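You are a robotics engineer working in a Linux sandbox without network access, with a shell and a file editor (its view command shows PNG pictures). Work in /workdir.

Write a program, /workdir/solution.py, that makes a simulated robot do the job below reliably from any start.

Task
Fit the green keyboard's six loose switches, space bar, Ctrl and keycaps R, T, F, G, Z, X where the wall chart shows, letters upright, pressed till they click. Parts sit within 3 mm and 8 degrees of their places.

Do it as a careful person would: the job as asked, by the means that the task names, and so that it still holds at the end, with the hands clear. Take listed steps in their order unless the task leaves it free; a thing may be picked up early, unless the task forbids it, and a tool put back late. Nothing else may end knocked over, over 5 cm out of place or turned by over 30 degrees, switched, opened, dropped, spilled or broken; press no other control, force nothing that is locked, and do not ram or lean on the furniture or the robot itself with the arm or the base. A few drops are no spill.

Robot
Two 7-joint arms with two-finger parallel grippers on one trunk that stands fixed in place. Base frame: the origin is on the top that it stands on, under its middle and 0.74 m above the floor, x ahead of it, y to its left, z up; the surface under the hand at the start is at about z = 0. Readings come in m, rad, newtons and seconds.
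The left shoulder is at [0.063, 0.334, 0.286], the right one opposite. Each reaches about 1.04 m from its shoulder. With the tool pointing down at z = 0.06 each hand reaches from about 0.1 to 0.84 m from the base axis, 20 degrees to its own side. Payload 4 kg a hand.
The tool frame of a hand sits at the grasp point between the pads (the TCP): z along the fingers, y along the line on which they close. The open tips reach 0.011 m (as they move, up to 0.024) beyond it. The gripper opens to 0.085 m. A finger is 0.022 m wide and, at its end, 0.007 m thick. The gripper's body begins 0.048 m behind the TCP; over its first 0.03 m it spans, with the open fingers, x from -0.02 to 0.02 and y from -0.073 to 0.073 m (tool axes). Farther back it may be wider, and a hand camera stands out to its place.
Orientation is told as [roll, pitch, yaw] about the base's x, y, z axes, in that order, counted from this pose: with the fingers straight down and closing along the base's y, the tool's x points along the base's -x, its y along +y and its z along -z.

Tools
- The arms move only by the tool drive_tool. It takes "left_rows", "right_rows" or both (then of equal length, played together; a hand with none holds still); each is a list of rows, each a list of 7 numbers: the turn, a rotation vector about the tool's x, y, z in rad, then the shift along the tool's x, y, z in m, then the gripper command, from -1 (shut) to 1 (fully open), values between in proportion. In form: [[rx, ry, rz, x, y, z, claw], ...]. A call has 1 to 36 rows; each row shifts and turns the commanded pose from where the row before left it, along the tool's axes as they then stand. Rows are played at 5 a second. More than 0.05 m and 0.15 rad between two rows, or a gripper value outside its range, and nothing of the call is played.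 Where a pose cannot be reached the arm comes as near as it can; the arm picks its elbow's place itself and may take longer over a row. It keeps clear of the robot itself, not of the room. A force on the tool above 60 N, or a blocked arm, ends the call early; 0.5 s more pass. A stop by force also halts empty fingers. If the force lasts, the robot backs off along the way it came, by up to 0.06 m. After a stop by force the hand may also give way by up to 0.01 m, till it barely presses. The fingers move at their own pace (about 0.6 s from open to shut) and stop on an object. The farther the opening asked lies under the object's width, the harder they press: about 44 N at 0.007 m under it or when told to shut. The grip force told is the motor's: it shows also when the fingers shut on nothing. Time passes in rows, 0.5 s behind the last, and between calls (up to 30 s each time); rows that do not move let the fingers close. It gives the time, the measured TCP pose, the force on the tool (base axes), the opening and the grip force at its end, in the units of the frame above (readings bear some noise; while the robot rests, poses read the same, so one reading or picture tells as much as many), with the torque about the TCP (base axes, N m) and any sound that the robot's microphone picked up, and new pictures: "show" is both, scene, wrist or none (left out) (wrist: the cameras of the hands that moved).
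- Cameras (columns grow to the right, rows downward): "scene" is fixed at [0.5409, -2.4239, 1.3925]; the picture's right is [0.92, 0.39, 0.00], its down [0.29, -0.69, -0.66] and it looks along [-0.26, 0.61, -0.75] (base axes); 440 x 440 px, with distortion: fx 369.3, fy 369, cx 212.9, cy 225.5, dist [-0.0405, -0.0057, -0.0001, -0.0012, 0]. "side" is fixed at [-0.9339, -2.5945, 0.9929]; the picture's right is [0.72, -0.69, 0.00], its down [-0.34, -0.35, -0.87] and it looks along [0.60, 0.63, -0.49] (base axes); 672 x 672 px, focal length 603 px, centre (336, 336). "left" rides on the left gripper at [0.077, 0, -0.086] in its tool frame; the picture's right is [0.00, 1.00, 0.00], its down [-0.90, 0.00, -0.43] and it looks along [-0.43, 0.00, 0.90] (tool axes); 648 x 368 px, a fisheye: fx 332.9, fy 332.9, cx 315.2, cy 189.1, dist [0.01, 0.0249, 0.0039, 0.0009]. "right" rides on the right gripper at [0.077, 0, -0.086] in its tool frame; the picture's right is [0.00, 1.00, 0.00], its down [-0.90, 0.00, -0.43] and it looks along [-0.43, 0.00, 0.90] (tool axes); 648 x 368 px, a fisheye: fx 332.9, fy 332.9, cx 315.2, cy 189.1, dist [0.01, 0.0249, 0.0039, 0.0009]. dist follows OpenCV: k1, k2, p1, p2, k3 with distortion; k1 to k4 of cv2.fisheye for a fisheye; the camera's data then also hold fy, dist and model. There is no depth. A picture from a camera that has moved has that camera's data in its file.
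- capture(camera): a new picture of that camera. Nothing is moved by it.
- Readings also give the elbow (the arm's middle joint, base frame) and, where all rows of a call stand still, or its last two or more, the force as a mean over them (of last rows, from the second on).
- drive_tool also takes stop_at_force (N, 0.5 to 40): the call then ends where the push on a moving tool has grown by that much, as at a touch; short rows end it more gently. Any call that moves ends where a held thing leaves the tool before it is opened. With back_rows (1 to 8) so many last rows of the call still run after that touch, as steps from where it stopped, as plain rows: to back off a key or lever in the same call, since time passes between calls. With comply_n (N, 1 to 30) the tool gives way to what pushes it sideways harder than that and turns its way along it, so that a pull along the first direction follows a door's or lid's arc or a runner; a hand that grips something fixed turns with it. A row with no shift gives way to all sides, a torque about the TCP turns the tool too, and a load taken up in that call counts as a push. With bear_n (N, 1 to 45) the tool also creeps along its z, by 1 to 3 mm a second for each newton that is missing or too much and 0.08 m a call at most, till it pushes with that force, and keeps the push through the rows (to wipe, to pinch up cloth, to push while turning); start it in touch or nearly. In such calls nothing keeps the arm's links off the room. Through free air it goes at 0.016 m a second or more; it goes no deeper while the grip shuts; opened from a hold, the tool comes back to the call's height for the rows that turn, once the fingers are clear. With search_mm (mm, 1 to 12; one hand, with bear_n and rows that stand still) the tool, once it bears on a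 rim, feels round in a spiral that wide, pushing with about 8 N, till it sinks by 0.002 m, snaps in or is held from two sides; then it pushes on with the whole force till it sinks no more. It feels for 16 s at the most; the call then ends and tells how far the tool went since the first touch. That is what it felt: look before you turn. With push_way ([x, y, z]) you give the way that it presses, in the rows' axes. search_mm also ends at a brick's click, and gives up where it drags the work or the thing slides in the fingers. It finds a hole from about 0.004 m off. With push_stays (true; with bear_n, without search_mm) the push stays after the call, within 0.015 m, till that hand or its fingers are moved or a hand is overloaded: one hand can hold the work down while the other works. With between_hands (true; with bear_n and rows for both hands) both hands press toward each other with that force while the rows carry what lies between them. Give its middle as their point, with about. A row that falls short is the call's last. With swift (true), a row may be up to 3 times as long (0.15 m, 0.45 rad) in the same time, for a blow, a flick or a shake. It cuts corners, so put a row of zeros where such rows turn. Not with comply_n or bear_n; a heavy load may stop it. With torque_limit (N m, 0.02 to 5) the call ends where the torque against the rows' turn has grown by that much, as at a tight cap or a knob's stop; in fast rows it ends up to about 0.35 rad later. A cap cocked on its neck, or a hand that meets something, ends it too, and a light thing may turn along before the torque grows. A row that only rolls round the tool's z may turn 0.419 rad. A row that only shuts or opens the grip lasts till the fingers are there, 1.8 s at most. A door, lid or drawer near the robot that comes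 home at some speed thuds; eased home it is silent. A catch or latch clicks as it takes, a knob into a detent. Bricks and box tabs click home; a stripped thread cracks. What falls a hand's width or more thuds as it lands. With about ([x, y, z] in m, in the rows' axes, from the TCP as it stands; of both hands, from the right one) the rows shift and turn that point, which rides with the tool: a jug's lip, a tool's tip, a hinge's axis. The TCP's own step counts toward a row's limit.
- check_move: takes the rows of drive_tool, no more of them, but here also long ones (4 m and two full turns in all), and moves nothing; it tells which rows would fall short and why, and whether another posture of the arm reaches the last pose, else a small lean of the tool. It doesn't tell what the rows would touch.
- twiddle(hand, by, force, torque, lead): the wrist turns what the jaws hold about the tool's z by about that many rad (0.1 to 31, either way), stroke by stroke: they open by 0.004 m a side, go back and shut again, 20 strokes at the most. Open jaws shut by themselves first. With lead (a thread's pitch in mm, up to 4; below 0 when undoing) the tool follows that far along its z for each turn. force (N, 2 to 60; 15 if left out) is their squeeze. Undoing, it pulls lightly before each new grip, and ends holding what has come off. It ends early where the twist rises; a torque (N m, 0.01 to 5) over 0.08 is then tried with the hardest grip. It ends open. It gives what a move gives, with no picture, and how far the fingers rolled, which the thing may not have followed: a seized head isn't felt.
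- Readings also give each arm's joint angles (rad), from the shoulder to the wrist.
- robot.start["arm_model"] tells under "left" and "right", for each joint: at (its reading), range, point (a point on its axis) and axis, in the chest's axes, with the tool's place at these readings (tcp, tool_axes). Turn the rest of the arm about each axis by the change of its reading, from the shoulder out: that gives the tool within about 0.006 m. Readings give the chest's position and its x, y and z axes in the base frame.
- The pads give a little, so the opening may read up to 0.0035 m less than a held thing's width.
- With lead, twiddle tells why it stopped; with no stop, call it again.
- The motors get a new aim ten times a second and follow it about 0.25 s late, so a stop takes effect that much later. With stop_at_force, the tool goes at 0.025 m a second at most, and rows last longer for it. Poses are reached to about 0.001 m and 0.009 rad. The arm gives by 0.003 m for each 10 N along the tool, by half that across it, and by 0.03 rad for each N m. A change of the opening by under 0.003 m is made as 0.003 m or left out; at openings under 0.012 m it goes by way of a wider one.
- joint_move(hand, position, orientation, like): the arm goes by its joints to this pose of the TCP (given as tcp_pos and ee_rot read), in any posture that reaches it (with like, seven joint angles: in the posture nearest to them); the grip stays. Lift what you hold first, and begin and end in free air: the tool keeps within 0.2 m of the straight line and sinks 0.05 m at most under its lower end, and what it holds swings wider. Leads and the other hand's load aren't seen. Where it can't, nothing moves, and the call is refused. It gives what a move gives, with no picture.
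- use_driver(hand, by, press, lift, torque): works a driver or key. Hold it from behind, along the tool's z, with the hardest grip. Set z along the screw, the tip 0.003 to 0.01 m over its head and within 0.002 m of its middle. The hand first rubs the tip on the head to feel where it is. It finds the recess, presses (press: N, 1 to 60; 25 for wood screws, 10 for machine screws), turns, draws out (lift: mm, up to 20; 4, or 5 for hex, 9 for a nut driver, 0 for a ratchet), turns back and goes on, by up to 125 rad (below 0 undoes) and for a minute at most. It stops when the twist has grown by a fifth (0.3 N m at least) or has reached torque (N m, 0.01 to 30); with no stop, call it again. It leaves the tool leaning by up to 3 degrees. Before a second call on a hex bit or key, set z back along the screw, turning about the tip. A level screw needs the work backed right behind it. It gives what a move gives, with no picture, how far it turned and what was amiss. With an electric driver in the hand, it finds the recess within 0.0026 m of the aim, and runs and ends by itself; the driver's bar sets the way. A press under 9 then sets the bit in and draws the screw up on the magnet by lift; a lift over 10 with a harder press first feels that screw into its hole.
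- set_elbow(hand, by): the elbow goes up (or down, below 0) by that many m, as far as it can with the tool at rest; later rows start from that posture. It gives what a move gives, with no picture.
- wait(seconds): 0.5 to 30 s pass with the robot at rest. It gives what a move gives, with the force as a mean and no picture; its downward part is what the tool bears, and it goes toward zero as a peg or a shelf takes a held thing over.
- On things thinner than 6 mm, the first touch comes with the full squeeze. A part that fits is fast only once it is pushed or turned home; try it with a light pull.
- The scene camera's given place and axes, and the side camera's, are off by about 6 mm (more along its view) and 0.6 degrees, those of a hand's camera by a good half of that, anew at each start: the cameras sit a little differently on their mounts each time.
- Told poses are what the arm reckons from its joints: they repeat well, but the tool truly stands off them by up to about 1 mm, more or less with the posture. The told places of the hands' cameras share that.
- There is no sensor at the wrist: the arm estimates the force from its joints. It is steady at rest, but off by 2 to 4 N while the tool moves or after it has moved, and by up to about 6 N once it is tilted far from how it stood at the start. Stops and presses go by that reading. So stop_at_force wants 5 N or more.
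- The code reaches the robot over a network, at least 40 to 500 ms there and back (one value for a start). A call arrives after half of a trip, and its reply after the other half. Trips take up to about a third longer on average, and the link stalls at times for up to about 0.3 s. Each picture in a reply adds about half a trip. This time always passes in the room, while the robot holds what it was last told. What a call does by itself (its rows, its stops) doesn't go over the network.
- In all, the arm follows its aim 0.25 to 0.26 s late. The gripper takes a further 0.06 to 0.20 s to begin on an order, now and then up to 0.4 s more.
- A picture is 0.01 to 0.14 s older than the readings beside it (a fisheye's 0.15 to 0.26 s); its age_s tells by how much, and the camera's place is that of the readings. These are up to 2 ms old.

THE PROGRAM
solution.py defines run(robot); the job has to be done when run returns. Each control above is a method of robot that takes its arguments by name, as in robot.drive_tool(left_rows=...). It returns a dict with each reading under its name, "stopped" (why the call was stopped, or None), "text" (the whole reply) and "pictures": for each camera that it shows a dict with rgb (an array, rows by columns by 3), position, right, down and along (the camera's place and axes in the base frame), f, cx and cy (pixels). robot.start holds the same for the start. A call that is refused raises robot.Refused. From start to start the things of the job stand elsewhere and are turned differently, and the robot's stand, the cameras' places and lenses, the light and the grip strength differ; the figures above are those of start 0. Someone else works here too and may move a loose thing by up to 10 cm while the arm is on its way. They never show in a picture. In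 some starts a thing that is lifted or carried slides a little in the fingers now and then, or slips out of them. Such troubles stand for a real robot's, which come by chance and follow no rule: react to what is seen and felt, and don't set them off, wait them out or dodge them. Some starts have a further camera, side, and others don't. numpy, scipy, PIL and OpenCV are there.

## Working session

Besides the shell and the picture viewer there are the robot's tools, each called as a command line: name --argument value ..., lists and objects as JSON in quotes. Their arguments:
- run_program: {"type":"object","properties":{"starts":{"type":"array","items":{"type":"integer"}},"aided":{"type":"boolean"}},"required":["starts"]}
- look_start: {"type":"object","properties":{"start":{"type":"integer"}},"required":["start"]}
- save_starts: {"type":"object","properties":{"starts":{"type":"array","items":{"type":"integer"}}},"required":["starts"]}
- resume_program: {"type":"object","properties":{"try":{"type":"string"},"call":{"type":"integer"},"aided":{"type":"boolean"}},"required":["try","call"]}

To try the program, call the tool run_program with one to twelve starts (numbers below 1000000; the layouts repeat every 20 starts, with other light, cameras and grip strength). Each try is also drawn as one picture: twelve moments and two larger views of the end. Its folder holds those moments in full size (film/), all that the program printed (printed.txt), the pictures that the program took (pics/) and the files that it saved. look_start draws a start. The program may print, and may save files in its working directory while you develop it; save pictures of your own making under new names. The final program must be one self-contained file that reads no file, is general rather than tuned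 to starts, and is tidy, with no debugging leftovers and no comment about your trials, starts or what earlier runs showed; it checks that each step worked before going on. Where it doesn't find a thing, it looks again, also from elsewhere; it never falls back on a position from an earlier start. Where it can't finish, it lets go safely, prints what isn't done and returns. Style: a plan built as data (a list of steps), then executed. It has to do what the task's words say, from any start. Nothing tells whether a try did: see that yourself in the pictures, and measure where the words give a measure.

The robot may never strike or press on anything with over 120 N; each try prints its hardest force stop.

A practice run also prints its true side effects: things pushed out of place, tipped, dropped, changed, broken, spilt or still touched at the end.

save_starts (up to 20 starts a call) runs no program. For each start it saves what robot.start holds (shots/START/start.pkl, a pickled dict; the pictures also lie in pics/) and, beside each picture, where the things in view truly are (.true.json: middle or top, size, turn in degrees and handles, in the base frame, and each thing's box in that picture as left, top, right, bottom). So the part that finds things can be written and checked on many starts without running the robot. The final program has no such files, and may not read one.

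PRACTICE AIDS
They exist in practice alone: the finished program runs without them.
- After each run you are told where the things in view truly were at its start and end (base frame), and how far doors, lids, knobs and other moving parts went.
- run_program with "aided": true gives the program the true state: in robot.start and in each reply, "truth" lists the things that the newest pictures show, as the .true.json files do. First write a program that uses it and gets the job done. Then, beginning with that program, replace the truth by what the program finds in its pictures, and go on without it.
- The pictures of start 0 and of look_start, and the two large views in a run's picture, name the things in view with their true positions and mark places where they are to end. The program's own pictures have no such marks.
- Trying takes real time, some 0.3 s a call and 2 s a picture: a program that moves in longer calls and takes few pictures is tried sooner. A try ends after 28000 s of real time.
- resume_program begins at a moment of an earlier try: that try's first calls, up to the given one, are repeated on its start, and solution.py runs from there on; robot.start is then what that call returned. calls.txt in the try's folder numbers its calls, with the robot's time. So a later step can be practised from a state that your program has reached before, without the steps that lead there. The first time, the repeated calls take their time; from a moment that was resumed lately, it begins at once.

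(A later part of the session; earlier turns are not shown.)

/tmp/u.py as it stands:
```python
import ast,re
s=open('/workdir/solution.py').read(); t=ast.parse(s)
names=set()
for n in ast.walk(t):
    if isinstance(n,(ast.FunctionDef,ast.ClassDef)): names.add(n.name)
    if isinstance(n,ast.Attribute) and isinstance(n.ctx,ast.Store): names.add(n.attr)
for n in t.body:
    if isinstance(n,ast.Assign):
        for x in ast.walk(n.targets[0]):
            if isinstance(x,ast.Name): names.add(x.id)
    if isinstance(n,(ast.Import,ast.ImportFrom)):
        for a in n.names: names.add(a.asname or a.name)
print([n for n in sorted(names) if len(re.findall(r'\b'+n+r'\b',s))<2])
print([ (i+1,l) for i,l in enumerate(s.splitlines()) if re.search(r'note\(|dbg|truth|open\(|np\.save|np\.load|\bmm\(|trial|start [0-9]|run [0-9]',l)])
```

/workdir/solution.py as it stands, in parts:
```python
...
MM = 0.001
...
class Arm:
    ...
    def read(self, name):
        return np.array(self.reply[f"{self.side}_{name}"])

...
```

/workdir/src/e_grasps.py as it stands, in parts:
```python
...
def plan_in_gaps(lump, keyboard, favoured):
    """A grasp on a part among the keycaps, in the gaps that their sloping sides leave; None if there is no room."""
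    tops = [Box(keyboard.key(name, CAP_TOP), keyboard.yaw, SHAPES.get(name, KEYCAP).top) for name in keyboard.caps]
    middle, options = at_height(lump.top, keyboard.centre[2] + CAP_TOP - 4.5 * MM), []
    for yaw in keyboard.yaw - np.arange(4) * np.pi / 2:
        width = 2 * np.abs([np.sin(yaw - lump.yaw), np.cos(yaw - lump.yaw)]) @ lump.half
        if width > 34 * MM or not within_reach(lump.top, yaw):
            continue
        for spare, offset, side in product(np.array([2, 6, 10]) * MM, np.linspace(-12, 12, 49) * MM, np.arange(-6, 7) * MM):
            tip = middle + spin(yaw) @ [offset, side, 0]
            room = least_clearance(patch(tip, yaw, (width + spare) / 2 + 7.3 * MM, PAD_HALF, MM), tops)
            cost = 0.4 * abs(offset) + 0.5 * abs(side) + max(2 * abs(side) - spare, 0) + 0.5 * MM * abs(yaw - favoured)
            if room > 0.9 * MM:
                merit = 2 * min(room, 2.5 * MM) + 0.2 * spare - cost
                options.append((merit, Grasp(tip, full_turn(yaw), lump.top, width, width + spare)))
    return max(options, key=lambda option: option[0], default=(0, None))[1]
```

```bash
cd /workdir && python - <<'E'
p='src/e_grasps.py'
s=open(p).read()
s=s.replace('''        for spare, offset, side in product(np.array([2, 6, 10]) * MM, np.linspace(-12, 12, 49) * MM, np.arange(-6, 7) * MM):
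''','''        for spare, offset, side in MM * np.array(list(product((2, 6, 10), np.linspace(-12, 12, 49), range(-6, 7)))):
''')
open(p,'w').write(s)
E
sh mk.sh; python /tmp/v12.py | cut -c1-170; sh mk.sh final; python chk.py | tail -3; python /tmp/u.py; md5sum solution.py; rm -rf src_ctx13; cp -r src src_ctx13; cp solution.py src_ctx13/final_solution.txt
```

```text
033_start191 [221.2 191.9  31.5] 1.47 0.61 old z 34.1 new (array([216.2, 191.8,  28.4]), np.float64(-88.0), np.float64(20.4)) 5.0
033_start191 [221.2 191.9  31.5] 1.47 0.61 old z 34.1 new (array([216.2, 191.8,  28.4]), np.float64(-88.0), np.float64(20.4)) 5.2
033_start191 [221.2 191.9  31.5] 1.47 0.61 old z 34.1 new (array([216.2, 191.8,  28.4]), np.float64(-88.0), np.float64(20.4)) 5.1
033_start195 [253.9  62.6  33. ] 0.28 0.66 old z 34.1 new (array([254.4,  62.7,  28.4]), np.float64(-177.0), np.float64(29.7)) 5.0
033_start195 [253.9  62.6  33. ] 0.28 0.66 old z 34.1 new (array([254.4,  62.7,  28.4]), np.float64(3.0), np.float64(29.7)) 5.1
033_start195 [253.9  62.6  33. ] 0.28 0.66 old z 34.1 new (array([254.4,  62.7,  28.4]), np.float64(3.0), np.float64(29.7)) 5.2
unused grid find_lumps
unused cost grasp_yaws
[] 2050
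['__str__', 'run']
[]
f3197c5ef4da5aa58386fcd3f020167f  solution.py
```

run_program --starts '[191,195,203,204,205,206,207,208,209,210,211,212]'

```text
start 191: the program ran to its end; ended at 1027 s after 641 calls; force stops 0; side effects: none; picture: runs/034_start191/film.png
truly, at the start (base frame, m): red key switch middle [0.36, 0.095, 0.01], turned -129.0 degrees; red key switch middle [0.358, 0.06, 0.01], turned -107.0 degrees; red key switch middle [0.357, 0.028, 0.01], turned -96.0 degrees; red key switch middle [0.393, 0.092, 0.01], turned -80.0 degrees; brown key switch middle [0.391, 0.061, 0.01], turned -83.0 degrees; brown key switch middle [0.389, 0.025, 0.01], turned -85.0 degrees; letter keycap middle [0.339, 0.262, 0.009], turned -73.0 degrees; letter keycap middle [0.336, 0.226, 0.009], turned -99.0 degrees; letter keycap middle [0.334, 0.194, 0.009], turned -78.0 degrees; letter keycap middle [0.374, 0.259, 0.009], turned -93.0 degrees; letter keycap middle [0.373, 0.224, 0.009], turned -77.0 degrees; letter keycap middle [0.368, 0.188, 0.009], turned -84.0 degrees; space bar middle [0.206, -0.15, 0.005], turned 56.0 degrees; control keycap middle [0.415, -0.033, 0.005], turned -72.0 degrees; kettle lid middle [0.561, 0.455, 0.215], turned to -0.0 degrees (shut 0.0, open 82.0); kettle middle [0.56, 0.427, 0.114], turned -90.0 degrees
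truly, at the end (base frame, m): red key switch middle [0.266, 0.055, 0.014], turned -88.0 degrees; red key switch middle [0.266, 0.074, 0.014], turned -88.0 degrees; red key switch middle [0.265, 0.093, 0.014], turned -88.0 degrees; red key switch middle [0.268, 0.026, 0.014], turned -88.0 degrees; brown key switch middle [0.246, 0.102, 0.014], turned -88.0 degrees; brown key switch middle [0.269, -0.002, 0.014], turned -88.0 degrees; letter keycap middle [0.242, 0.197, 0.028], turned -93.0 degrees; letter keycap middle [0.243, 0.178, 0.028], turned -88.0 degrees; letter keycap middle [0.223, 0.191, 0.028], turned -88.0 degrees; letter keycap middle [0.224, 0.172, 0.028], turned -88.0 degrees; letter keycap middle [0.202, 0.238, 0.028], turned -87.0 degrees; letter keycap middle [0.203, 0.219, 0.028], turned -88.0 degrees; space bar middle [0.186, 0.159, 0.028], turned 89.0 degrees; control keycap middle [0.181, 0.277, 0.028], turned -91.0 degrees; home key socket middle [0.269, -0.002, 0.007], slid to -0.0 (shut 0.0, open 0.0); page up key socket middle [0.25, -0.003, 0.007], slid to -0.0 (shut 0.0, open 0.0)
truly, parts that move: kettle lid turns from 0 (shut) to 82 (open) degrees: -0 at the start, -0 to -0 on the way, -0 at the end; desk fan vanes turns from 0 (shut) to 180 (open) degrees: 0 at the start, 0 to 0 on the way, 0 at the end; volume down button slides from 0 (shut) to 2 (open) mm: -0 at the start, -0 to -0 on the way, -0 at the end; page down key socket slides from 0 (shut) to 0 (open) mm: -0 at the start, -0 to -0 on the way, -0 at the end; page up key socket slides from 0 (shut) to 0 (open) mm: -0 at the start, -0 to -0 on the way, -0 at the end; switch stem slides from 0 (shut) to 3 (open) mm: -0 at the start, -0 to 3.2 on the way, -0 at the end; back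 key socket slides from 0 (shut) to 0 (open) mm: -0 at the start, -0 to -0 on the way, -0 at the end; backslash key socket slides from 0 (shut) to 0 (open) mm: -0 at the start, -0 to -0 on the way, -0 at the end
fit the R keycap: something is in the fingers' way
All parts are fitted.

start 195: the program ran to its end; ended at 895 s after 579 calls; force stops 0; side effects: none; picture: runs/034_start195/film.png
truly, at the start (base frame, m): red key switch middle [0.4, -0.013, 0.01], turned -132.0 degrees; red key switch middle [0.396, -0.048, 0.01], turned -110.0 degrees; red key switch middle [0.394, -0.08, 0.01], turned -99.0 degrees; red key switch middle [0.433, -0.018, 0.01], turned -83.0 degrees; brown key switch middle [0.429, -0.048, 0.01], turned -86.0 degrees; brown key switch middle [0.425, -0.084, 0.01], turned -88.0 degrees; letter keycap middle [0.389, 0.162, 0.009], turned -73.0 degrees; letter keycap middle [0.386, 0.126, 0.009], turned -99.0 degrees; letter keycap middle [0.384, 0.094, 0.009], turned -78.0 degrees; letter keycap middle [0.424, 0.159, 0.009], turned -93.0 degrees; letter keycap middle [0.423, 0.124, 0.009], turned -77.0 degrees; letter keycap middle [0.418, 0.088, 0.009], turned -84.0 degrees; space bar middle [0.287, -0.212, 0.005], turned 65.0 degrees; control keycap middle [0.324, -0.347, 0.005], turned 83.0 degrees; kettle lid middle [0.611, 0.355, 0.215], turned to -0.0 degrees (shut 0.0, open 82.0); lid middle [0.71, 0.15, 0.21], turned -90.0 degrees
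truly, at the end (base frame, m): red key switch middle [0.315, -0.005, 0.014], turned -87.0 degrees; red key switch middle [0.316, -0.043, 0.014], turned -88.0 degrees; red key switch middle [0.315, -0.024, 0.014], turned -88.0 degrees; red key switch middle [0.317, -0.072, 0.014], turned -88.0 degrees; brown key switch middle [0.319, -0.1, 0.014], turned -88.0 degrees; brown key switch middle [0.295, 0.003, 0.014], turned -87.0 degrees; letter keycap middle [0.291, 0.098, 0.028], turned -88.0 degrees; letter keycap middle [0.292, 0.079, 0.028], turned -88.0 degrees; letter keycap middle [0.272, 0.093, 0.028], turned -89.0 degrees; letter keycap middle [0.273, 0.074, 0.028], turned -88.0 degrees; letter keycap middle [0.251, 0.139, 0.028], turned -88.0 degrees; letter keycap middle [0.252, 0.12, 0.028], turned -88.0 degrees; space bar middle [0.236, 0.06, 0.028], turned -91.0 degrees; control keycap middle [0.23, 0.179, 0.028], turned -91.0 degrees; home key socket middle [0.319, -0.1, 0.007], slid to -0.0 (shut 0.0, open 0.0); page up key socket middle [0.3, -0.101, 0.007], slid to -0.0 (shut 0.0, open 0.0)
truly, parts that move: kettle lid turns from 0 (shut) to 82 (open) degrees: -0 at the start, -0 to -0 on the way, -0 at the end; desk fan vanes turns from 0 (shut) to 180 (open) degrees: 0 at the start, 0 to 0 on the way, 0 at the end; home key socket slides from 0 (shut) to 0 (open) mm: -0 at the start, -0 to -0 on the way, -0 at the end; right key socket slides from 0 (shut) to 0 (open) mm: -0 at the start, -0 to -0 on the way, -0 at the end; end key socket slides from 0 (shut) to 0 (open) mm: -0 at the start, -0 to -0 on the way, -0 at the end; switch stem slides from 0 (shut) to 3 (open) mm: -0 at the start, -0 to 3.2 on the way, -0 at the end; back key socket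 slides from 0 (shut) to 0 (open) mm: -0 at the start, -0 to -0 on the way, -0 at the end; backslash key socket slides from 0 (shut) to 0 (open) mm: -0 at the start, -0 to -0 on the way, -0 at the end
All parts are fitted.

start 203: the program ran to its end; ended at 1038 s after 660 calls; force stops 0; side effects: none; picture: runs/034_start203/film.png
truly, at the start (base frame, m): red key switch middle [0.387, -0.013, 0.01], turned -133.0 degrees; red key switch middle [0.383, -0.047, 0.01], turned -111.0 degrees; red key switch middle [0.38, -0.079, 0.01], turned -100.0 degrees; red key switch middle [0.419, -0.017, 0.01], turned -83.0 degrees; brown key switch middle [0.416, -0.048, 0.01], turned -86.0 degrees; brown key switch middle [0.411, -0.084, 0.01], turned -89.0 degrees; letter keycap middle [0.392, 0.18, 0.009], turned -69.0 degrees; letter keycap middle [0.392, 0.144, 0.009], turned -95.0 degrees; letter keycap middle [0.392, 0.112, 0.009], turned -73.0 degrees; letter keycap middle [0.427, 0.18, 0.009], turned -89.0 degrees; letter keycap middle [0.429, 0.145, 0.009], turned -73.0 degrees; letter keycap middle [0.427, 0.109, 0.009], turned -80.0 degrees; space bar middle [0.216, -0.218, 0.005], turned 51.0 degrees; control keycap middle [0.356, -0.191, 0.005], turned 108.0 degrees; kettle lid middle [0.611, 0.355, 0.215], turned to -0.0 degrees (shut 0.0, open 82.0); kettle switch middle [0.513, 0.303, 0.038], turned to 0.0 degrees (shut 0.0, open 14.0)
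truly, at the end (base frame, m): red key switch middle [0.313, -0.024, 0.014], turned -88.0 degrees; red key switch middle [0.312, -0.005, 0.014], turned -88.0 degrees; red key switch middle [0.314, -0.043, 0.014], turned -88.0 degrees; red key switch middle [0.314, -0.071, 0.014], turned -88.0 degrees; brown key switch middle [0.315, -0.1, 0.014], turned -88.0 degrees; brown key switch middle [0.293, 0.004, 0.014], turned -88.0 degrees; letter keycap middle [0.29, 0.099, 0.028], turned -89.0 degrees; letter keycap middle [0.291, 0.08, 0.028], turned -88.0 degrees; letter keycap middle [0.272, 0.094, 0.028], turned -89.0 degrees; letter keycap middle [0.272, 0.075, 0.028], turned -87.0 degrees; letter keycap middle [0.251, 0.141, 0.028], turned -90.0 degrees; letter keycap middle [0.252, 0.122, 0.028], turned -87.0 degrees; space bar middle [0.234, 0.062, 0.028], turned -91.0 degrees; control keycap middle [0.231, 0.18, 0.028], turned -90.0 degrees; home key socket middle [0.315, -0.1, 0.007], slid to -0.0 (shut 0.0, open 0.0); page up key socket middle [0.296, -0.1, 0.007], slid to -0.0 (shut 0.0, open 0.0)
truly, parts that move: kettle lid turns from 0 (shut) to 82 (open) degrees: -0 at the start, -0 to -0 on the way, -0 at the end; kettle switch turns from 0 (shut) to 14 (open) degrees: 0 at the start, 0 to 0 on the way, 0 at the end; home key socket slides from 0 (shut) to 0 (open) mm: -0 at the start, -0 to -0 on the way, -0 at the end; right key socket slides from 0 (shut) to 0 (open) mm: -0 at the start, -0 to -0 on the way, -0 at the end; end key socket slides from 0 (shut) to 0 (open) mm: -0 at the start, -0 to -0 on the way, -0 at the end; switch stem slides from 0 (shut) to 3 (open) mm: -0 at the start, -0 to 3.2 on the way, -0 at the end; back key socket slides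 from 0 (shut) to 0 (open) mm: -0 at the start, -0 to -0 on the way, -0 at the end; quote key socket slides from 0 (shut) to 0 (open) mm: -0 at the start, -0 to -0 on the way, -0 at the end
All parts are fitted.

start 204: the program ran to its end; ended at 1062 s after 630 calls; force stops 0; side effects: none; picture: runs/034_start204/film.png
truly, at the start (base frame, m): red key switch middle [0.382, 0.013, 0.01], turned -120.0 degrees; red key switch middle [0.384, -0.021, 0.01], turned -99.0 degrees; red key switch middle [0.388, -0.053, 0.01], turned -88.0 degrees; red key switch middle [0.414, 0.015, 0.01], turned -71.0 degrees; brown key switch middle [0.417, -0.015, 0.01], turned -74.0 degrees; brown key switch middle [0.42, -0.051, 0.01], turned -76.0 degrees; letter keycap middle [0.382, 0.167, 0.009], turned -67.0 degrees; letter keycap middle [0.382, 0.131, 0.009], turned -93.0 degrees; letter keycap middle [0.383, 0.099, 0.009], turned -72.0 degrees; letter keycap middle [0.417, 0.168, 0.009], turned -87.0 degrees; letter keycap middle [0.419, 0.133, 0.009], turned -71.0 degrees; letter keycap middle [0.418, 0.097, 0.009], turned -78.0 degrees; space bar middle [0.381, -0.203, 0.005], turned 90.0 degrees; control keycap middle [0.279, -0.306, 0.005], turned 53.0 degrees; kettle lid middle [0.611, 0.355, 0.215], turned to -0.0 degrees (shut 0.0, open 82.0); kettle switch middle [0.513, 0.303, 0.038], turned to 0.0 degrees (shut 0.0, open 14.0)
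truly, at the end (base frame, m): red key switch middle [0.314, -0.006, 0.014], turned -87.0 degrees; red key switch middle [0.315, -0.025, 0.014], turned -87.0 degrees; red key switch middle [0.317, -0.072, 0.014], turned -88.0 degrees; red key switch middle [0.315, -0.044, 0.014], turned -87.0 degrees; brown key switch middle [0.318, -0.101, 0.014], turned -87.0 degrees; brown key switch middle [0.294, 0.003, 0.014], turned -87.0 degrees; letter keycap middle [0.29, 0.098, 0.028], turned -87.0 degrees; letter keycap middle [0.291, 0.079, 0.028], turned -87.0 degrees; letter keycap middle [0.271, 0.092, 0.028], turned -86.0 degrees; letter keycap middle [0.272, 0.073, 0.028], turned -87.0 degrees; letter keycap middle [0.25, 0.139, 0.028], turned -87.0 degrees; letter keycap middle [0.251, 0.12, 0.028], turned -87.0 degrees; space bar middle [0.235, 0.06, 0.028], turned 90.0 degrees; control keycap middle [0.23, 0.178, 0.028], turned -90.0 degrees; home key socket middle [0.318, -0.101, 0.007], slid to -0.0 (shut 0.0, open 0.0); page up key socket middle [0.299, -0.102, 0.007], slid to -0.0 (shut 0.0, open 0.0)
truly, parts that move: kettle lid turns from 0 (shut) to 82 (open) degrees: -0 at the start, -0 to -0 on the way, -0 at the end; kettle switch turns from 0 (shut) to 14 (open) degrees: 0 at the start, 0 to 0 on the way, 0 at the end; home key socket slides from 0 (shut) to 0 (open) mm: -0 at the start, -0 to -0 on the way, -0 at the end; right key socket slides from 0 (shut) to 0 (open) mm: -0 at the start, -0 to -0 on the way, -0 at the end; end key socket slides from 0 (shut) to 0 (open) mm: -0 at the start, -0 to -0 on the way, -0 at the end; back key socket slides from 0 (shut) to 0 (open) mm: -0 at the start, -0 to -0 on the way, -0 at the end; backslash key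 socket slides from 0 (shut) to 0 (open) mm: -0 at the start, -0 to -0 on the way, -0 at the end; quote key socket slides from 0 (shut) to 0 (open) mm: -0 at the start, -0 to -0 on the way, -0 at the end
fit the R keycap: something is in the fingers' way
All parts are fitted.

start 205: the program ran to its end; ended at 1024 s after 621 calls; force stops 0; side effects: none; picture: runs/034_start205/film.png
truly, at the start (base frame, m): red key switch middle [0.335, -0.026, 0.01], turned -115.0 degrees; red key switch middle [0.341, -0.061, 0.01], turned -93.0 degrees; red key switch middle [0.349, -0.092, 0.01], turned -82.0 degrees; red key switch middle [0.367, -0.021, 0.01], turned -65.0 degrees; brown key switch middle [0.373, -0.051, 0.01], turned -68.0 degrees; brown key switch middle [0.38, -0.087, 0.01], turned -71.0 degrees; letter keycap middle [0.327, 0.175, 0.009], turned -68.0 degrees; letter keycap middle [0.327, 0.139, 0.009], turned -94.0 degrees; letter keycap middle [0.328, 0.106, 0.009], turned -73.0 degrees; letter keycap middle [0.362, 0.175, 0.009], turned -88.0 degrees; letter keycap middle [0.364, 0.14, 0.009], turned -73.0 degrees; letter keycap middle [0.362, 0.104, 0.009], turned -79.0 degrees; space bar middle [0.245, -0.249, 0.005], turned -45.0 degrees; control keycap middle [0.319, -0.165, 0.005], turned 132.0 degrees; kettle lid middle [0.561, 0.354, 0.215], turned to -0.0 degrees (shut 0.0, open 82.0); kettle middle [0.56, 0.326, 0.114], turned -90.0 degrees
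truly, at the end (base frame, m): red key switch middle [0.263, -0.005, 0.014], turned -88.0 degrees; red key switch middle [0.264, -0.024, 0.014], turned -88.0 degrees; red key switch middle [0.266, -0.072, 0.014], turned -88.0 degrees; red key switch middle [0.265, -0.043, 0.014], turned -88.0 degrees; brown key switch middle [0.267, -0.1, 0.014], turned -88.0 degrees; brown key switch middle [0.244, 0.004, 0.014], turned -88.0 degrees; letter keycap middle [0.24, 0.098, 0.028], turned -86.0 degrees; letter keycap middle [0.241, 0.079, 0.028], turned -86.0 degrees; letter keycap middle [0.221, 0.093, 0.028], turned -88.0 degrees; letter keycap middle [0.222, 0.074, 0.028], turned -90.0 degrees; letter keycap middle [0.2, 0.14, 0.028], turned -88.0 degrees; letter keycap middle [0.201, 0.121, 0.028], turned -87.0 degrees; space bar middle [0.184, 0.061, 0.028], turned -91.0 degrees; control keycap middle [0.18, 0.179, 0.028], turned -91.0 degrees; home key socket middle [0.267, -0.1, 0.007], slid to -0.0 (shut 0.0, open 0.0); back key socket middle [0.266, -0.072, 0.007], slid to -0.0 (shut 0.0, open 0.0)
truly, parts that move: kettle lid turns from 0 (shut) to 82 (open) degrees: -0 at the start, -0 to -0 on the way, -0 at the end; desk fan vanes turns from 0 (shut) to 180 (open) degrees: 0 at the start, 0 to 0 on the way, 0 at the end; page up key socket slides from 0 (shut) to 0 (open) mm: -0 at the start, -0 to -0 on the way, -0 at the end; page down key socket slides from 0 (shut) to 0 (open) mm: -0 at the start, -0 to -0 on the way, -0 at the end; switch stem slides from 0 (shut) to 3 (open) mm: -0 at the start, -0 to 3.2 on the way, -0 at the end; back key socket slides from 0 (shut) to 0 (open) mm: -0 at the start, -0 to -0 on the way, -0 at the end; backslash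 key socket slides from 0 (shut) to 0 (open) mm: -0 at the start, -0 to -0 on the way, -0 at the end; quote key socket slides from 0 (shut) to 0 (open) mm: -0 at the start, -0 to -0 on the way, -0 at the end
All parts are fitted.

start 206: the program ran to its end; ended at 1286 s after 723 calls; force stops 0; side effects: none; picture: runs/034_start206/film.png
truly, at the start (base frame, m): red key switch middle [0.386, -0.007, 0.01], turned -127.0 degrees; red key switch middle [0.385, -0.041, 0.01], turned -105.0 degrees; red key switch middle [0.386, -0.074, 0.01], turned -94.0 degrees; red key switch middle [0.419, -0.008, 0.01], turned -78.0 degrees; brown key switch middle [0.418, -0.039, 0.01], turned -81.0 degrees; brown key switch middle [0.417, -0.075, 0.01], turned -83.0 degrees; letter keycap middle [0.382, 0.145, 0.009], turned -71.0 degrees; letter keycap middle [0.38, 0.109, 0.009], turned -96.0 degrees; letter keycap middle [0.38, 0.077, 0.009], turned -75.0 degrees; letter keycap middle [0.417, 0.144, 0.009], turned -91.0 degrees; letter keycap middle [0.417, 0.109, 0.009], turned -75.0 degrees; letter keycap middle [0.414, 0.073, 0.009], turned -81.0 degrees; space bar middle [0.239, -0.323, 0.005], turned -97.0 degrees; control keycap middle [0.259, -0.176, 0.005], turned 153.0 degrees; keycap middle [0.52, -0.08, 0.028], turned -81.0 degrees; keycap middle [0.515, -0.05, 0.028], turned -81.0 degrees
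truly, at the end (base frame, m): red key switch middle [0.314, -0.006, 0.014], turned -88.0 degrees; red key switch middle [0.314, -0.025, 0.014], turned -88.0 degrees; red key switch middle [0.315, -0.044, 0.014], turned -88.0 degrees; red key switch middle [0.316, -0.072, 0.014], turned -88.0 degrees; brown key switch middle [0.318, -0.101, 0.014], turned -88.0 degrees; brown key switch middle [0.294, 0.003, 0.014], turned -88.0 degrees; letter keycap middle [0.29, 0.098, 0.028], turned -87.0 degrees; letter keycap middle [0.291, 0.079, 0.028], turned -87.0 degrees; letter keycap middle [0.271, 0.092, 0.028], turned -87.0 degrees; letter keycap middle [0.272, 0.073, 0.028], turned -88.0 degrees; letter keycap middle [0.25, 0.139, 0.028], turned -88.0 degrees; letter keycap middle [0.251, 0.12, 0.028], turned -87.0 degrees; space bar middle [0.235, 0.06, 0.028], turned 90.0 degrees; control keycap middle [0.23, 0.178, 0.028], turned -91.0 degrees; home key socket middle [0.318, -0.101, 0.007], slid to -0.0 (shut 0.0, open 0.0); page up key socket middle [0.299, -0.101, 0.007], slid to -0.0 (shut 0.0, open 0.0)
truly, parts that move: home key socket slides from 0 (shut) to 0 (open) mm: -0 at the start, -0 to -0 on the way, -0 at the end; right key socket slides from 0 (shut) to 0 (open) mm: -0 at the start, -0 to -0 on the way, -0 at the end; end key socket slides from 0 (shut) to 0 (open) mm: -0 at the start, -0 to -0 on the way, -0 at the end; back key socket slides from 0 (shut) to 0 (open) mm: -0 at the start, -0 to -0 on the way, -0 at the end; backslash key socket slides from 0 (shut) to 0 (open) mm: -0 at the start, -0 to -0 on the way, -0 at the end; quote key socket slides from 0 (shut) to 0 (open) mm: -0 at the start, -0 to -0 on the way, -0 at the end; shift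 key socket slides from 0 (shut) to 0 (open) mm: -0 at the start, -0 to -0 on the way, -0 at the end; close bracket key socket slides from 0 (shut) to 0 (open) mm: -0 at the start, -0 to -0 on the way, -0 at the end
fit the R keycap: the right arm stopped: stopped in row 8 (right hand): the held thing left the tool
All parts are fitted.

start 207: the program ran to its end; ended at 1121 s after 727 calls; force stops 0; side effects: none; picture: runs/034_start207/film.png
truly, at the start (base frame, m): red key switch middle [0.35, 0.025, 0.01], turned -121.0 degrees; red key switch middle [0.352, -0.01, 0.01], turned -99.0 degrees; red key switch middle [0.356, -0.042, 0.01], turned -88.0 degrees; red key switch middle [0.382, 0.027, 0.01], turned -72.0 degrees; brown key switch middle [0.385, -0.004, 0.01], turned -75.0 degrees; brown key switch middle [0.388, -0.04, 0.01], turned -77.0 degrees; letter keycap middle [0.326, 0.186, 0.009], turned -69.0 degrees; letter keycap middle [0.325, 0.15, 0.009], turned -95.0 degrees; letter keycap middle [0.325, 0.118, 0.009], turned -74.0 degrees; letter keycap middle [0.361, 0.186, 0.009], turned -89.0 degrees; letter keycap middle [0.362, 0.151, 0.009], turned -74.0 degrees; letter keycap middle [0.36, 0.115, 0.009], turned -80.0 degrees; space bar middle [0.21, -0.184, 0.005], turned 88.0 degrees; control keycap middle [0.335, -0.102, 0.005], turned 112.0 degrees; kettle lid middle [0.561, 0.404, 0.215], turned to -0.0 degrees (shut 0.0, open 82.0); lid middle [0.66, 0.2, 0.21], turned -90.0 degrees
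truly, at the end (base frame, m): red key switch middle [0.266, 0.045, 0.014], turned -88.0 degrees; red key switch middle [0.269, -0.021, 0.014], turned -88.0 degrees; red key switch middle [0.267, 0.026, 0.014], turned -88.0 degrees; red key switch middle [0.268, 0.007, 0.014], turned -88.0 degrees; brown key switch middle [0.27, -0.05, 0.014], turned -88.0 degrees; brown key switch middle [0.247, 0.054, 0.014], turned -88.0 degrees; letter keycap middle [0.243, 0.149, 0.028], turned -85.0 degrees; letter keycap middle [0.244, 0.13, 0.028], turned -88.0 degrees; letter keycap middle [0.224, 0.143, 0.028], turned -88.0 degrees; letter keycap middle [0.225, 0.124, 0.028], turned -88.0 degrees; letter keycap middle [0.203, 0.19, 0.028], turned -86.0 degrees; letter keycap middle [0.204, 0.171, 0.028], turned -88.0 degrees; space bar middle [0.188, 0.111, 0.028], turned 89.0 degrees; control keycap middle [0.183, 0.23, 0.028], turned -91.0 degrees; home key socket middle [0.27, -0.05, 0.007], slid to -0.0 (shut 0.0, open 0.0); page up key socket middle [0.251, -0.05, 0.007], slid to -0.0 (shut 0.0, open 0.0)
truly, parts that move: kettle lid turns from 0 (shut) to 82 (open) degrees: -0 at the start, -0 to -0 on the way, -0 at the end; desk fan vanes turns from 0 (shut) to 180 (open) degrees: 0 at the start, 0 to 0 on the way, 0 at the end; page up key socket slides from 0 (shut) to 0 (open) mm: -0 at the start, -0 to -0 on the way, -0 at the end; page down key socket slides from 0 (shut) to 0 (open) mm: -0 at the start, -0 to -0 on the way, -0 at the end; back key socket slides from 0 (shut) to 0 (open) mm: -0 at the start, -0 to -0 on the way, -0 at the end; backslash key socket slides from 0 (shut) to 0 (open) mm: -0 at the start, -0 to -0 on the way, -0 at the end; quote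 key socket slides from 0 (shut) to 0 (open) mm: -0 at the start, -0 to -0 on the way, -0 at the end; shift key socket slides from 0 (shut) to 0 (open) mm: -0 at the start, -0 to -0 on the way, -0 at the end
fit the F keycap: the right arm stopped: stopped in row 8 (right hand): the held thing left the tool
All parts are fitted.

start 208: the program ran to its end; ended at 892 s after 647 calls; force stops 0; side effects: none; picture: runs/034_start208/film.png
truly, at the start (base frame, m): red key switch middle [0.336, 0.091, 0.01], turned -122.0 degrees; red key switch middle [0.338, 0.057, 0.01], turned -100.0 degrees; red key switch middle [0.341, 0.024, 0.01], turned -89.0 degrees; red key switch middle [0.368, 0.092, 0.01], turned -73.0 degrees; brown key switch middle [0.37, 0.062, 0.01], turned -76.0 degrees; brown key switch middle [0.373, 0.025, 0.01], turned -78.0 degrees; letter keycap middle [0.34, 0.255, 0.009], turned -67.0 degrees; letter keycap middle [0.341, 0.219, 0.009], turned -92.0 degrees; letter keycap middle [0.343, 0.186, 0.009], turned -71.0 degrees; letter keycap middle [0.375, 0.256, 0.009], turned -87.0 degrees; letter keycap middle [0.378, 0.221, 0.009], turned -71.0 degrees; letter keycap middle [0.377, 0.185, 0.009], turned -77.0 degrees; space bar middle [0.192, -0.129, 0.005], turned 28.0 degrees; control keycap middle [0.296, -0.113, 0.005], turned -111.0 degrees; kettle lid middle [0.561, 0.454, 0.215], turned to -0.0 degrees (shut 0.0, open 82.0); mug middle [0.325, 0.405, 0.048], turned -105.0 degrees
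truly, at the end (base frame, m): red key switch middle [0.265, 0.059, 0.014], turned -87.0 degrees; red key switch middle [0.264, 0.078, 0.014], turned -87.0 degrees; red key switch middle [0.263, 0.096, 0.014], turned -87.0 degrees; red key switch middle [0.266, 0.03, 0.014], turned -87.0 degrees; brown key switch middle [0.244, 0.105, 0.014], turned -88.0 degrees; brown key switch middle [0.267, 0.002, 0.014], turned -88.0 degrees; letter keycap middle [0.34, 0.255, 0.009], turned -67.0 degrees; letter keycap middle [0.341, 0.219, 0.009], turned -92.0 degrees; letter keycap middle [0.343, 0.186, 0.009], turned -71.0 degrees; letter keycap middle [0.375, 0.256, 0.009], turned -87.0 degrees; letter keycap middle [0.378, 0.221, 0.009], turned -71.0 degrees; letter keycap middle [0.377, 0.185, 0.009], turned -77.0 degrees; space bar middle [0.184, 0.162, 0.028], turned 89.0 degrees; control keycap middle [0.179, 0.281, 0.029], turned -91.0 degrees; switch stem middle [0.198, 0.272, 0.021], slid to -0.0 (shut 0.0, open 0.003); switch stem middle [0.217, 0.277, 0.021], slid to -0.0 (shut 0.0, open 0.003)
truly, parts that move: kettle lid turns from 0 (shut) to 82 (open) degrees: -0 at the start, -0 to -0 on the way, -0 at the end; desk fan vanes turns from 0 (shut) to 180 (open) degrees: 0 at the start, 0 to 0 on the way, 0 at the end; volume down button slides from 0 (shut) to 2 (open) mm: -0 at the start, -0 to -0 on the way, -0 at the end; page down key socket slides from 0 (shut) to 0 (open) mm: -0 at the start, -0 to -0 on the way, -0 at the end; page up key socket slides from 0 (shut) to 0 (open) mm: -0 at the start, -0 to -0 on the way, -0 at the end; back key socket slides from 0 (shut) to 0 (open) mm: -0 at the start, -0 to -0 on the way, -0 at the end; home key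 socket slides from 0 (shut) to 0 (open) mm: -0 at the start, -0 to -0 on the way, -0 at the end; quote key socket slides from 0 (shut) to 0 (open) mm: -0 at the start, -0 to -0 on the way, -0 at the end
ose is out of its reach
fit the G keycap: the right arm stopped: a pose is out of its reach
fit the G keycap: the right arm stopped: a pose is out of its reach
fit the Z keycap: the right arm stopped: a pose is out of its reach
fit the Z keycap: the right arm stopped: a pose is out of its reach
fit the Z keycap: the right arm stopped: a pose is out of its reach
fit the Z keycap: the right arm stopped: a pose is out of its reach
fit the Z keycap: the right arm stopped: a pose is out of its reach
fit the X keycap: the right arm stopped: a pose is out of its reach
fit the X keycap: the right arm stopped: a pose is out of its reach
fit the X keycap: the right arm stopped: a pose is out of its reach
fit the X keycap: the right arm stopped: a pose is out of its reach
fit the X keycap: the right arm stopped: a pose is out of its reach
check the red switch on 0: the right arm stopped: a pose is out of its reach
check the red switch on 0: the right arm stopped: a pose is out of its reach
check the red switch on -: the right arm stopped: a pose is out of its reach
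check the red switch on -: the right arm stopped: a pose is out of its reach
check the red switch on =: the right arm stopped: a pose is out of its reach
check the red switch on =: the right arm stopped: a pose is out of its reach
check the red switch on Back: the right arm stopped: a pose is out of its reach
check the red switch on Back: the right arm stopped: a pose is out of its reach
check the brown switch on Home: the right arm stopped: a pose is out of its reach
check the brown switch on Home: the right arm stopped: a pose is out of its reach
check the brown switch on O: the right arm stopped: a pose is out of its reach
check the brown switch on O: the right arm stopped: a pose is out of its reach
check the Space keycap: the right arm stopped: a pose is out of its reach
check the Space keycap: the right arm stopped: a pose is out of its reach
move the hand clear: the right arm stopped: a pose is out of its reach
move the hand clear: the right arm stopped: a pose is out of its reach
move the hand clear: the right arm stopped: a pose is out of its reach
Not done: fit the Ctrl keycap; fit the R keycap; fit the T keycap; fit the F keycap; fit the G keycap; fit the Z keycap; fit the X keycap; check the red switch on 0; check the red switch on -; check the red switch on =; check the red switch on Back; check the brown switch on Home; check the brown switch on O; check the Space keycap; move the hand clear

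start 209: the program ran to its end; ended at 1685 s after 926 calls; force stops 0; side effects: none; picture: runs/034_start209/film.png
truly, at the start (base frame, m): red key switch middle [0.382, 0.011, 0.01], turned -115.0 degrees; red key switch middle [0.387, -0.023, 0.01], turned -93.0 degrees; red key switch middle [0.395, -0.055, 0.01], turned -82.0 degrees; red key switch middle [0.414, 0.016, 0.01], turned -66.0 degrees; brown key switch middle [0.419, -0.014, 0.01], turned -69.0 degrees; brown key switch middle [0.426, -0.05, 0.01], turned -71.0 degrees; letter keycap middle [0.385, 0.18, 0.009], turned -65.0 degrees; letter keycap middle [0.386, 0.144, 0.009], turned -91.0 degrees; letter keycap middle [0.389, 0.111, 0.009], turned -70.0 degrees; letter keycap middle [0.419, 0.182, 0.009], turned -85.0 degrees; letter keycap middle [0.423, 0.147, 0.009], turned -69.0 degrees; letter keycap middle [0.424, 0.111, 0.009], turned -76.0 degrees; space bar middle [0.206, -0.225, 0.005], turned -1.0 degrees; control keycap middle [0.319, -0.154, 0.005], turned -74.0 degrees; kettle lid middle [0.611, 0.354, 0.215], turned to -0.0 degrees (shut 0.0, open 82.0); kettle middle [0.61, 0.326, 0.114], turned -90.0 degrees
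truly, at the end (base frame, m): red key switch middle [0.316, -0.005, 0.014], turned -87.0 degrees; red key switch middle [0.317, -0.024, 0.014], turned -87.0 degrees; red key switch middle [0.318, -0.043, 0.014], turned -87.0 degrees; red key switch middle [0.319, -0.072, 0.014], turned -87.0 degrees; brown key switch middle [0.321, -0.1, 0.014], turned -87.0 degrees; brown key switch middle [0.296, 0.003, 0.014], turned 3.0 degrees; letter keycap middle [0.291, 0.098, 0.028], turned -88.0 degrees; letter keycap middle [0.292, 0.079, 0.028], turned -86.0 degrees; letter keycap middle [0.272, 0.093, 0.028], turned -87.0 degrees; letter keycap middle [0.273, 0.074, 0.028], turned -87.0 degrees; letter keycap middle [0.251, 0.139, 0.028], turned -88.0 degrees; letter keycap middle [0.252, 0.12, 0.028], turned -87.0 degrees; space bar middle [0.236, 0.06, 0.028], turned 90.0 degrees; control keycap middle [0.23, 0.178, 0.028], turned -90.0 degrees; home key socket middle [0.321, -0.1, 0.007], slid to -0.0 (shut 0.0, open 0.0); page up key socket middle [0.302, -0.101, 0.007], slid to -0.0 (shut 0.0, open 0.0)
truly, parts that move: kettle lid turns from 0 (shut) to 82 (open) degrees: -0 at the start, -0 to -0 on the way, -0 at the end; home key socket slides from 0 (shut) to 0 (open) mm: -0 at the start, -0 to -0 on the way, -0 at the end; right key socket slides from 0 (shut) to 0 (open) mm: -0 at the start, -0 to -0 on the way, -0 at the end; end key socket slides from 0 (shut) to 0 (open) mm: -0 at the start, -0 to -0 on the way, -0 at the end; switch stem slides from 0 (shut) to 3 (open) mm: -0 at the start, -0 to 3.2 on the way, -0 at the end; back key socket slides from 0 (shut) to 0 (open) mm: -0 at the start, -0 to 0.1 on the way, -0 at the end; backslash key socket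 slides from 0 (shut) to 0 (open) mm: -0 at the start, -0 to -0 on the way, -0 at the end; quote key socket slides from 0 (shut) to 0 (open) mm: -0 at the start, -0 to -0 on the way, -0 at the end
fit the brown switch on O: the right arm stopped: stopped in row 4 (right hand): the held thing left the tool
fit the brown switch on O: the right arm stopped: stopped in row 2 (right hand): the held thing left the tool
fit the F keycap: something is in the fingers' way
fit the F keycap: the right arm stopped: stopped in row 2 (right hand): the held thing left the tool
All parts are fitted.

start 210: the program ran to its end; ended at 978 s after 609 calls; force stops 0; side effects: none; picture: runs/034_start210/film.png
truly, at the start (base frame, m): red key switch middle [0.338, 0.119, 0.01], turned -118.0 degrees; red key switch middle [0.342, 0.085, 0.01], turned -96.0 degrees; red key switch middle [0.348, 0.053, 0.01], turned -85.0 degrees; red key switch middle [0.37, 0.123, 0.01], turned -69.0 degrees; brown key switch middle [0.374, 0.092, 0.01], turned -72.0 degrees; brown key switch middle [0.379, 0.056, 0.01], turned -74.0 degrees; letter keycap middle [0.339, 0.262, 0.009], turned -73.0 degrees; letter keycap middle [0.336, 0.226, 0.009], turned -99.0 degrees; letter keycap middle [0.334, 0.193, 0.009], turned -78.0 degrees; letter keycap middle [0.374, 0.259, 0.009], turned -93.0 degrees; letter keycap middle [0.373, 0.224, 0.009], turned -77.0 degrees; letter keycap middle [0.368, 0.188, 0.009], turned -84.0 degrees; space bar middle [0.344, -0.068, 0.005], turned -112.0 degrees; control keycap middle [0.258, -0.06, 0.005], turned 119.0 degrees; kettle lid middle [0.561, 0.454, 0.215], turned to -0.0 degrees (shut 0.0, open 82.0); kettle middle [0.56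, 0.426, 0.114], turned -90.0 degrees
truly, at the end (base frame, m): red key switch middle [0.268, 0.059, 0.014], turned -87.0 degrees; red key switch middle [0.267, 0.078, 0.014], turned -87.0 degrees; red key switch middle [0.266, 0.097, 0.014], turned -87.0 degrees; red key switch middle [0.269, 0.031, 0.014], turned -87.0 degrees; brown key switch middle [0.247, 0.106, 0.014], turned -87.0 degrees; brown key switch middle [0.27, 0.002, 0.014], turned -87.0 degrees; letter keycap middle [0.242, 0.2, 0.028], turned -88.0 degrees; letter keycap middle [0.243, 0.181, 0.028], turned -88.0 degrees; letter keycap middle [0.223, 0.195, 0.028], turned -88.0 degrees; letter keycap middle [0.224, 0.176, 0.028], turned -88.0 degrees; letter keycap middle [0.202, 0.241, 0.028], turned -87.0 degrees; letter keycap middle [0.203, 0.222, 0.028], turned -88.0 degrees; space bar middle [0.187, 0.162, 0.028], turned -90.0 degrees; control keycap middle [0.181, 0.281, 0.028], turned -91.0 degrees; home key socket middle [0.27, 0.002, 0.007], slid to -0.0 (shut 0.0, open 0.0); page up key socket middle [0.252, 0.001, 0.007], slid to -0.0 (shut 0.0, open 0.0)
truly, parts that move: kettle lid turns from 0 (shut) to 82 (open) degrees: -0 at the start, -0 to -0 on the way, -0 at the end; desk fan vanes turns from 0 (shut) to 180 (open) degrees: 0 at the start, 0 to 0 on the way, 0 at the end; volume down button slides from 0 (shut) to 2 (open) mm: -0 at the start, -0 to -0 on the way, -0 at the end; page down key socket slides from 0 (shut) to 0 (open) mm: -0 at the start, -0 to -0 on the way, -0 at the end; page up key socket slides from 0 (shut) to 0 (open) mm: -0 at the start, -0 to -0 on the way, -0 at the end; back key socket slides from 0 (shut) to 0 (open) mm: -0 at the start, -0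 to 0.3 on the way, -0 at the end; home key socket slides from 0 (shut) to 0 (open) mm: -0 at the start, -0 to -0 on the way, -0 at the end; quote key socket slides from 0 (shut) to 0 (open) mm: -0 at the start, -0 to -0 on the way, -0 at the end
fit the F keycap: something is in the fingers' way
All parts are fitted.

start 211: the program ran to its end; ended at 1095 s after 621 calls; force stops 0; side effects: none; picture: runs/034_start211/film.png
truly, at the start (base frame, m): red key switch middle [0.36, 0.095, 0.01], turned -129.0 degrees; red key switch middle [0.358, 0.06, 0.01], turned -107.0 degrees; red key switch middle [0.357, 0.027, 0.01], turned -96.0 degrees; red key switch middle [0.393, 0.092, 0.01], turned -80.0 degrees; brown key switch middle [0.391, 0.061, 0.01], turned -83.0 degrees; brown key switch middle [0.389, 0.025, 0.01], turned -85.0 degrees; letter keycap middle [0.339, 0.262, 0.009], turned -73.0 degrees; letter keycap middle [0.336, 0.226, 0.009], turned -99.0 degrees; letter keycap middle [0.334, 0.193, 0.009], turned -78.0 degrees; letter keycap middle [0.374, 0.259, 0.009], turned -93.0 degrees; letter keycap middle [0.373, 0.224, 0.009], turned -77.0 degrees; letter keycap middle [0.368, 0.188, 0.009], turned -84.0 degrees; space bar middle [0.206, -0.15, 0.005], turned 56.0 degrees; control keycap middle [0.415, -0.033, 0.005], turned -72.0 degrees; kettle lid middle [0.561, 0.454, 0.215], turned to -0.0 degrees (shut 0.0, open 82.0); kettle middle [0.56, 0.426, 0.114], turned -90.0 degrees
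truly, at the end (base frame, m): red key switch middle [0.268, 0.06, 0.014], turned -87.0 degrees; red key switch middle [0.267, 0.079, 0.014], turned -87.0 degrees; red key switch middle [0.266, 0.098, 0.014], turned -87.0 degrees; red key switch middle [0.269, 0.032, 0.014], turned -87.0 degrees; brown key switch middle [0.246, 0.107, 0.014], turned -87.0 degrees; brown key switch middle [0.27, 0.003, 0.014], turned -87.0 degrees; letter keycap middle [0.242, 0.201, 0.028], turned -89.0 degrees; letter keycap middle [0.243, 0.182, 0.028], turned -88.0 degrees; letter keycap middle [0.223, 0.196, 0.028], turned -87.0 degrees; letter keycap middle [0.224, 0.177, 0.028], turned -87.0 degrees; letter keycap middle [0.202, 0.242, 0.028], turned -83.0 degrees; letter keycap middle [0.203, 0.223, 0.028], turned -88.0 degrees; space bar middle [0.187, 0.163, 0.028], turned 89.0 degrees; control keycap middle [0.181, 0.282, 0.028], turned -91.0 degrees; home key socket middle [0.27, 0.003, 0.007], slid to -0.0 (shut 0.0, open 0.0); page up key socket middle [0.251, 0.002, 0.007], slid to -0.0 (shut 0.0, open 0.0)
truly, parts that move: kettle lid turns from 0 (shut) to 82 (open) degrees: -0 at the start, -0 to -0 on the way, -0 at the end; desk fan vanes turns from 0 (shut) to 180 (open) degrees: 0 at the start, 0 to 0 on the way, 0 at the end; volume down button slides from 0 (shut) to 2 (open) mm: -0 at the start, -0 to -0 on the way, -0 at the end; page down key socket slides from 0 (shut) to 0 (open) mm: -0 at the start, -0 to -0 on the way, -0 at the end; page up key socket slides from 0 (shut) to 0 (open) mm: -0 at the start, -0 to -0 on the way, -0 at the end; back key socket slides from 0 (shut) to 0 (open) mm: -0 at the start, -0 to -0 on the way, -0 at the end; home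 key socket slides from 0 (shut) to 0 (open) mm: -0 at the start, -0 to -0 on the way, -0 at the end; quote key socket slides from 0 (shut) to 0 (open) mm: -0 at the start, -0 to -0 on the way, -0 at the end
All parts are fitted.

start 212: the program ran to its end; ended at 1036 s after 679 calls; force stops 0; side effects: none; picture: runs/034_start212/film.png
truly, at the start (base frame, m): red key switch middle [0.336, 0.031, 0.01], turned -123.0 degrees; red key switch middle [0.337, -0.004, 0.01], turned -102.0 degrees; red key switch middle [0.339, -0.036, 0.01], turned -91.0 degrees; red key switch middle [0.368, 0.031, 0.01], turned -74.0 degrees; brown key switch middle [0.369, 0.0, 0.01], turned -77.0 degrees; brown key switch middle [0.371, -0.036, 0.01], turned -79.0 degrees; letter keycap middle [0.338, 0.173, 0.009], turned -69.0 degrees; letter keycap middle [0.337, 0.137, 0.009], turned -94.0 degrees; letter keycap middle [0.338, 0.105, 0.009], turned -73.0 degrees; letter keycap middle [0.373, 0.173, 0.009], turned -89.0 degrees; letter keycap middle [0.374, 0.138, 0.009], turned -73.0 degrees; letter keycap middle [0.373, 0.102, 0.009], turned -79.0 degrees; space bar middle [0.222, -0.207, 0.005], turned -157.0 degrees; control keycap middle [0.176, -0.128, 0.005], turned -36.0 degrees; kettle lid middle [0.561, 0.404, 0.215], turned to -0.0 degrees (shut 0.0, open 82.0); kettle middle [0.56, 0.376, 0.114], turned -90.0 degrees
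truly, at the end (base frame, m): red key switch middle [0.265, 0.025, 0.014], turned -88.0 degrees; red key switch middle [0.264, 0.044, 0.014], turned -88.0 degrees; red key switch middle [0.265, 0.006, 0.014], turned -88.0 degrees; red key switch middle [0.267, -0.023, 0.014], turned -88.0 degrees; brown key switch middle [0.268, -0.051, 0.014], turned -88.0 degrees; brown key switch middle [0.244, 0.053, 0.014], turned -88.0 degrees; letter keycap middle [0.24, 0.147, 0.028], turned -88.0 degrees; letter keycap middle [0.241, 0.128, 0.028], turned -86.0 degrees; letter keycap middle [0.222, 0.142, 0.028], turned -89.0 degrees; letter keycap middle [0.222, 0.123, 0.028], turned -88.0 degrees; letter keycap middle [0.201, 0.189, 0.028], turned -87.0 degrees; letter keycap middle [0.201, 0.17, 0.028], turned -88.0 degrees; space bar middle [0.185, 0.109, 0.028], turned -91.0 degrees; control keycap middle [0.18, 0.228, 0.028], turned -90.0 degrees; home key socket middle [0.268, -0.051, 0.007], slid to -0.0 (shut 0.0, open 0.0); page up key socket middle [0.249, -0.052, 0.007], slid to -0.0 (shut 0.0, open 0.0)
truly, parts that move: kettle lid turns from 0 (shut) to 82 (open) degrees: -0 at the start, -0 to -0 on the way, -0 at the end; desk fan vanes turns from 0 (shut) to 180 (open) degrees: 0 at the start, 0 to 0 on the way, 0 at the end; page up key socket slides from 0 (shut) to 0 (open) mm: -0 at the start, -0 to -0 on the way, -0 at the end; page down key socket slides from 0 (shut) to 0 (open) mm: -0 at the start, -0 to -0 on the way, -0 at the end; switch stem slides from 0 (shut) to 3 (open) mm: -0 at the start, -0 to 3.2 on the way, -0 at the end; back key socket slides from 0 (shut) to 0 (open) mm: -0 at the start, -0 to -0 on the way, -0 at the end; home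 key socket slides from 0 (shut) to 0 (open) mm: -0 at the start, -0 to -0 on the way, -0 at the end; quote key socket slides from 0 (shut) to 0 (open) mm: -0 at the start, -0 to -0 on the way, -0 at the end
fit the G keycap: something is in the fingers' way
All parts are fitted.
```

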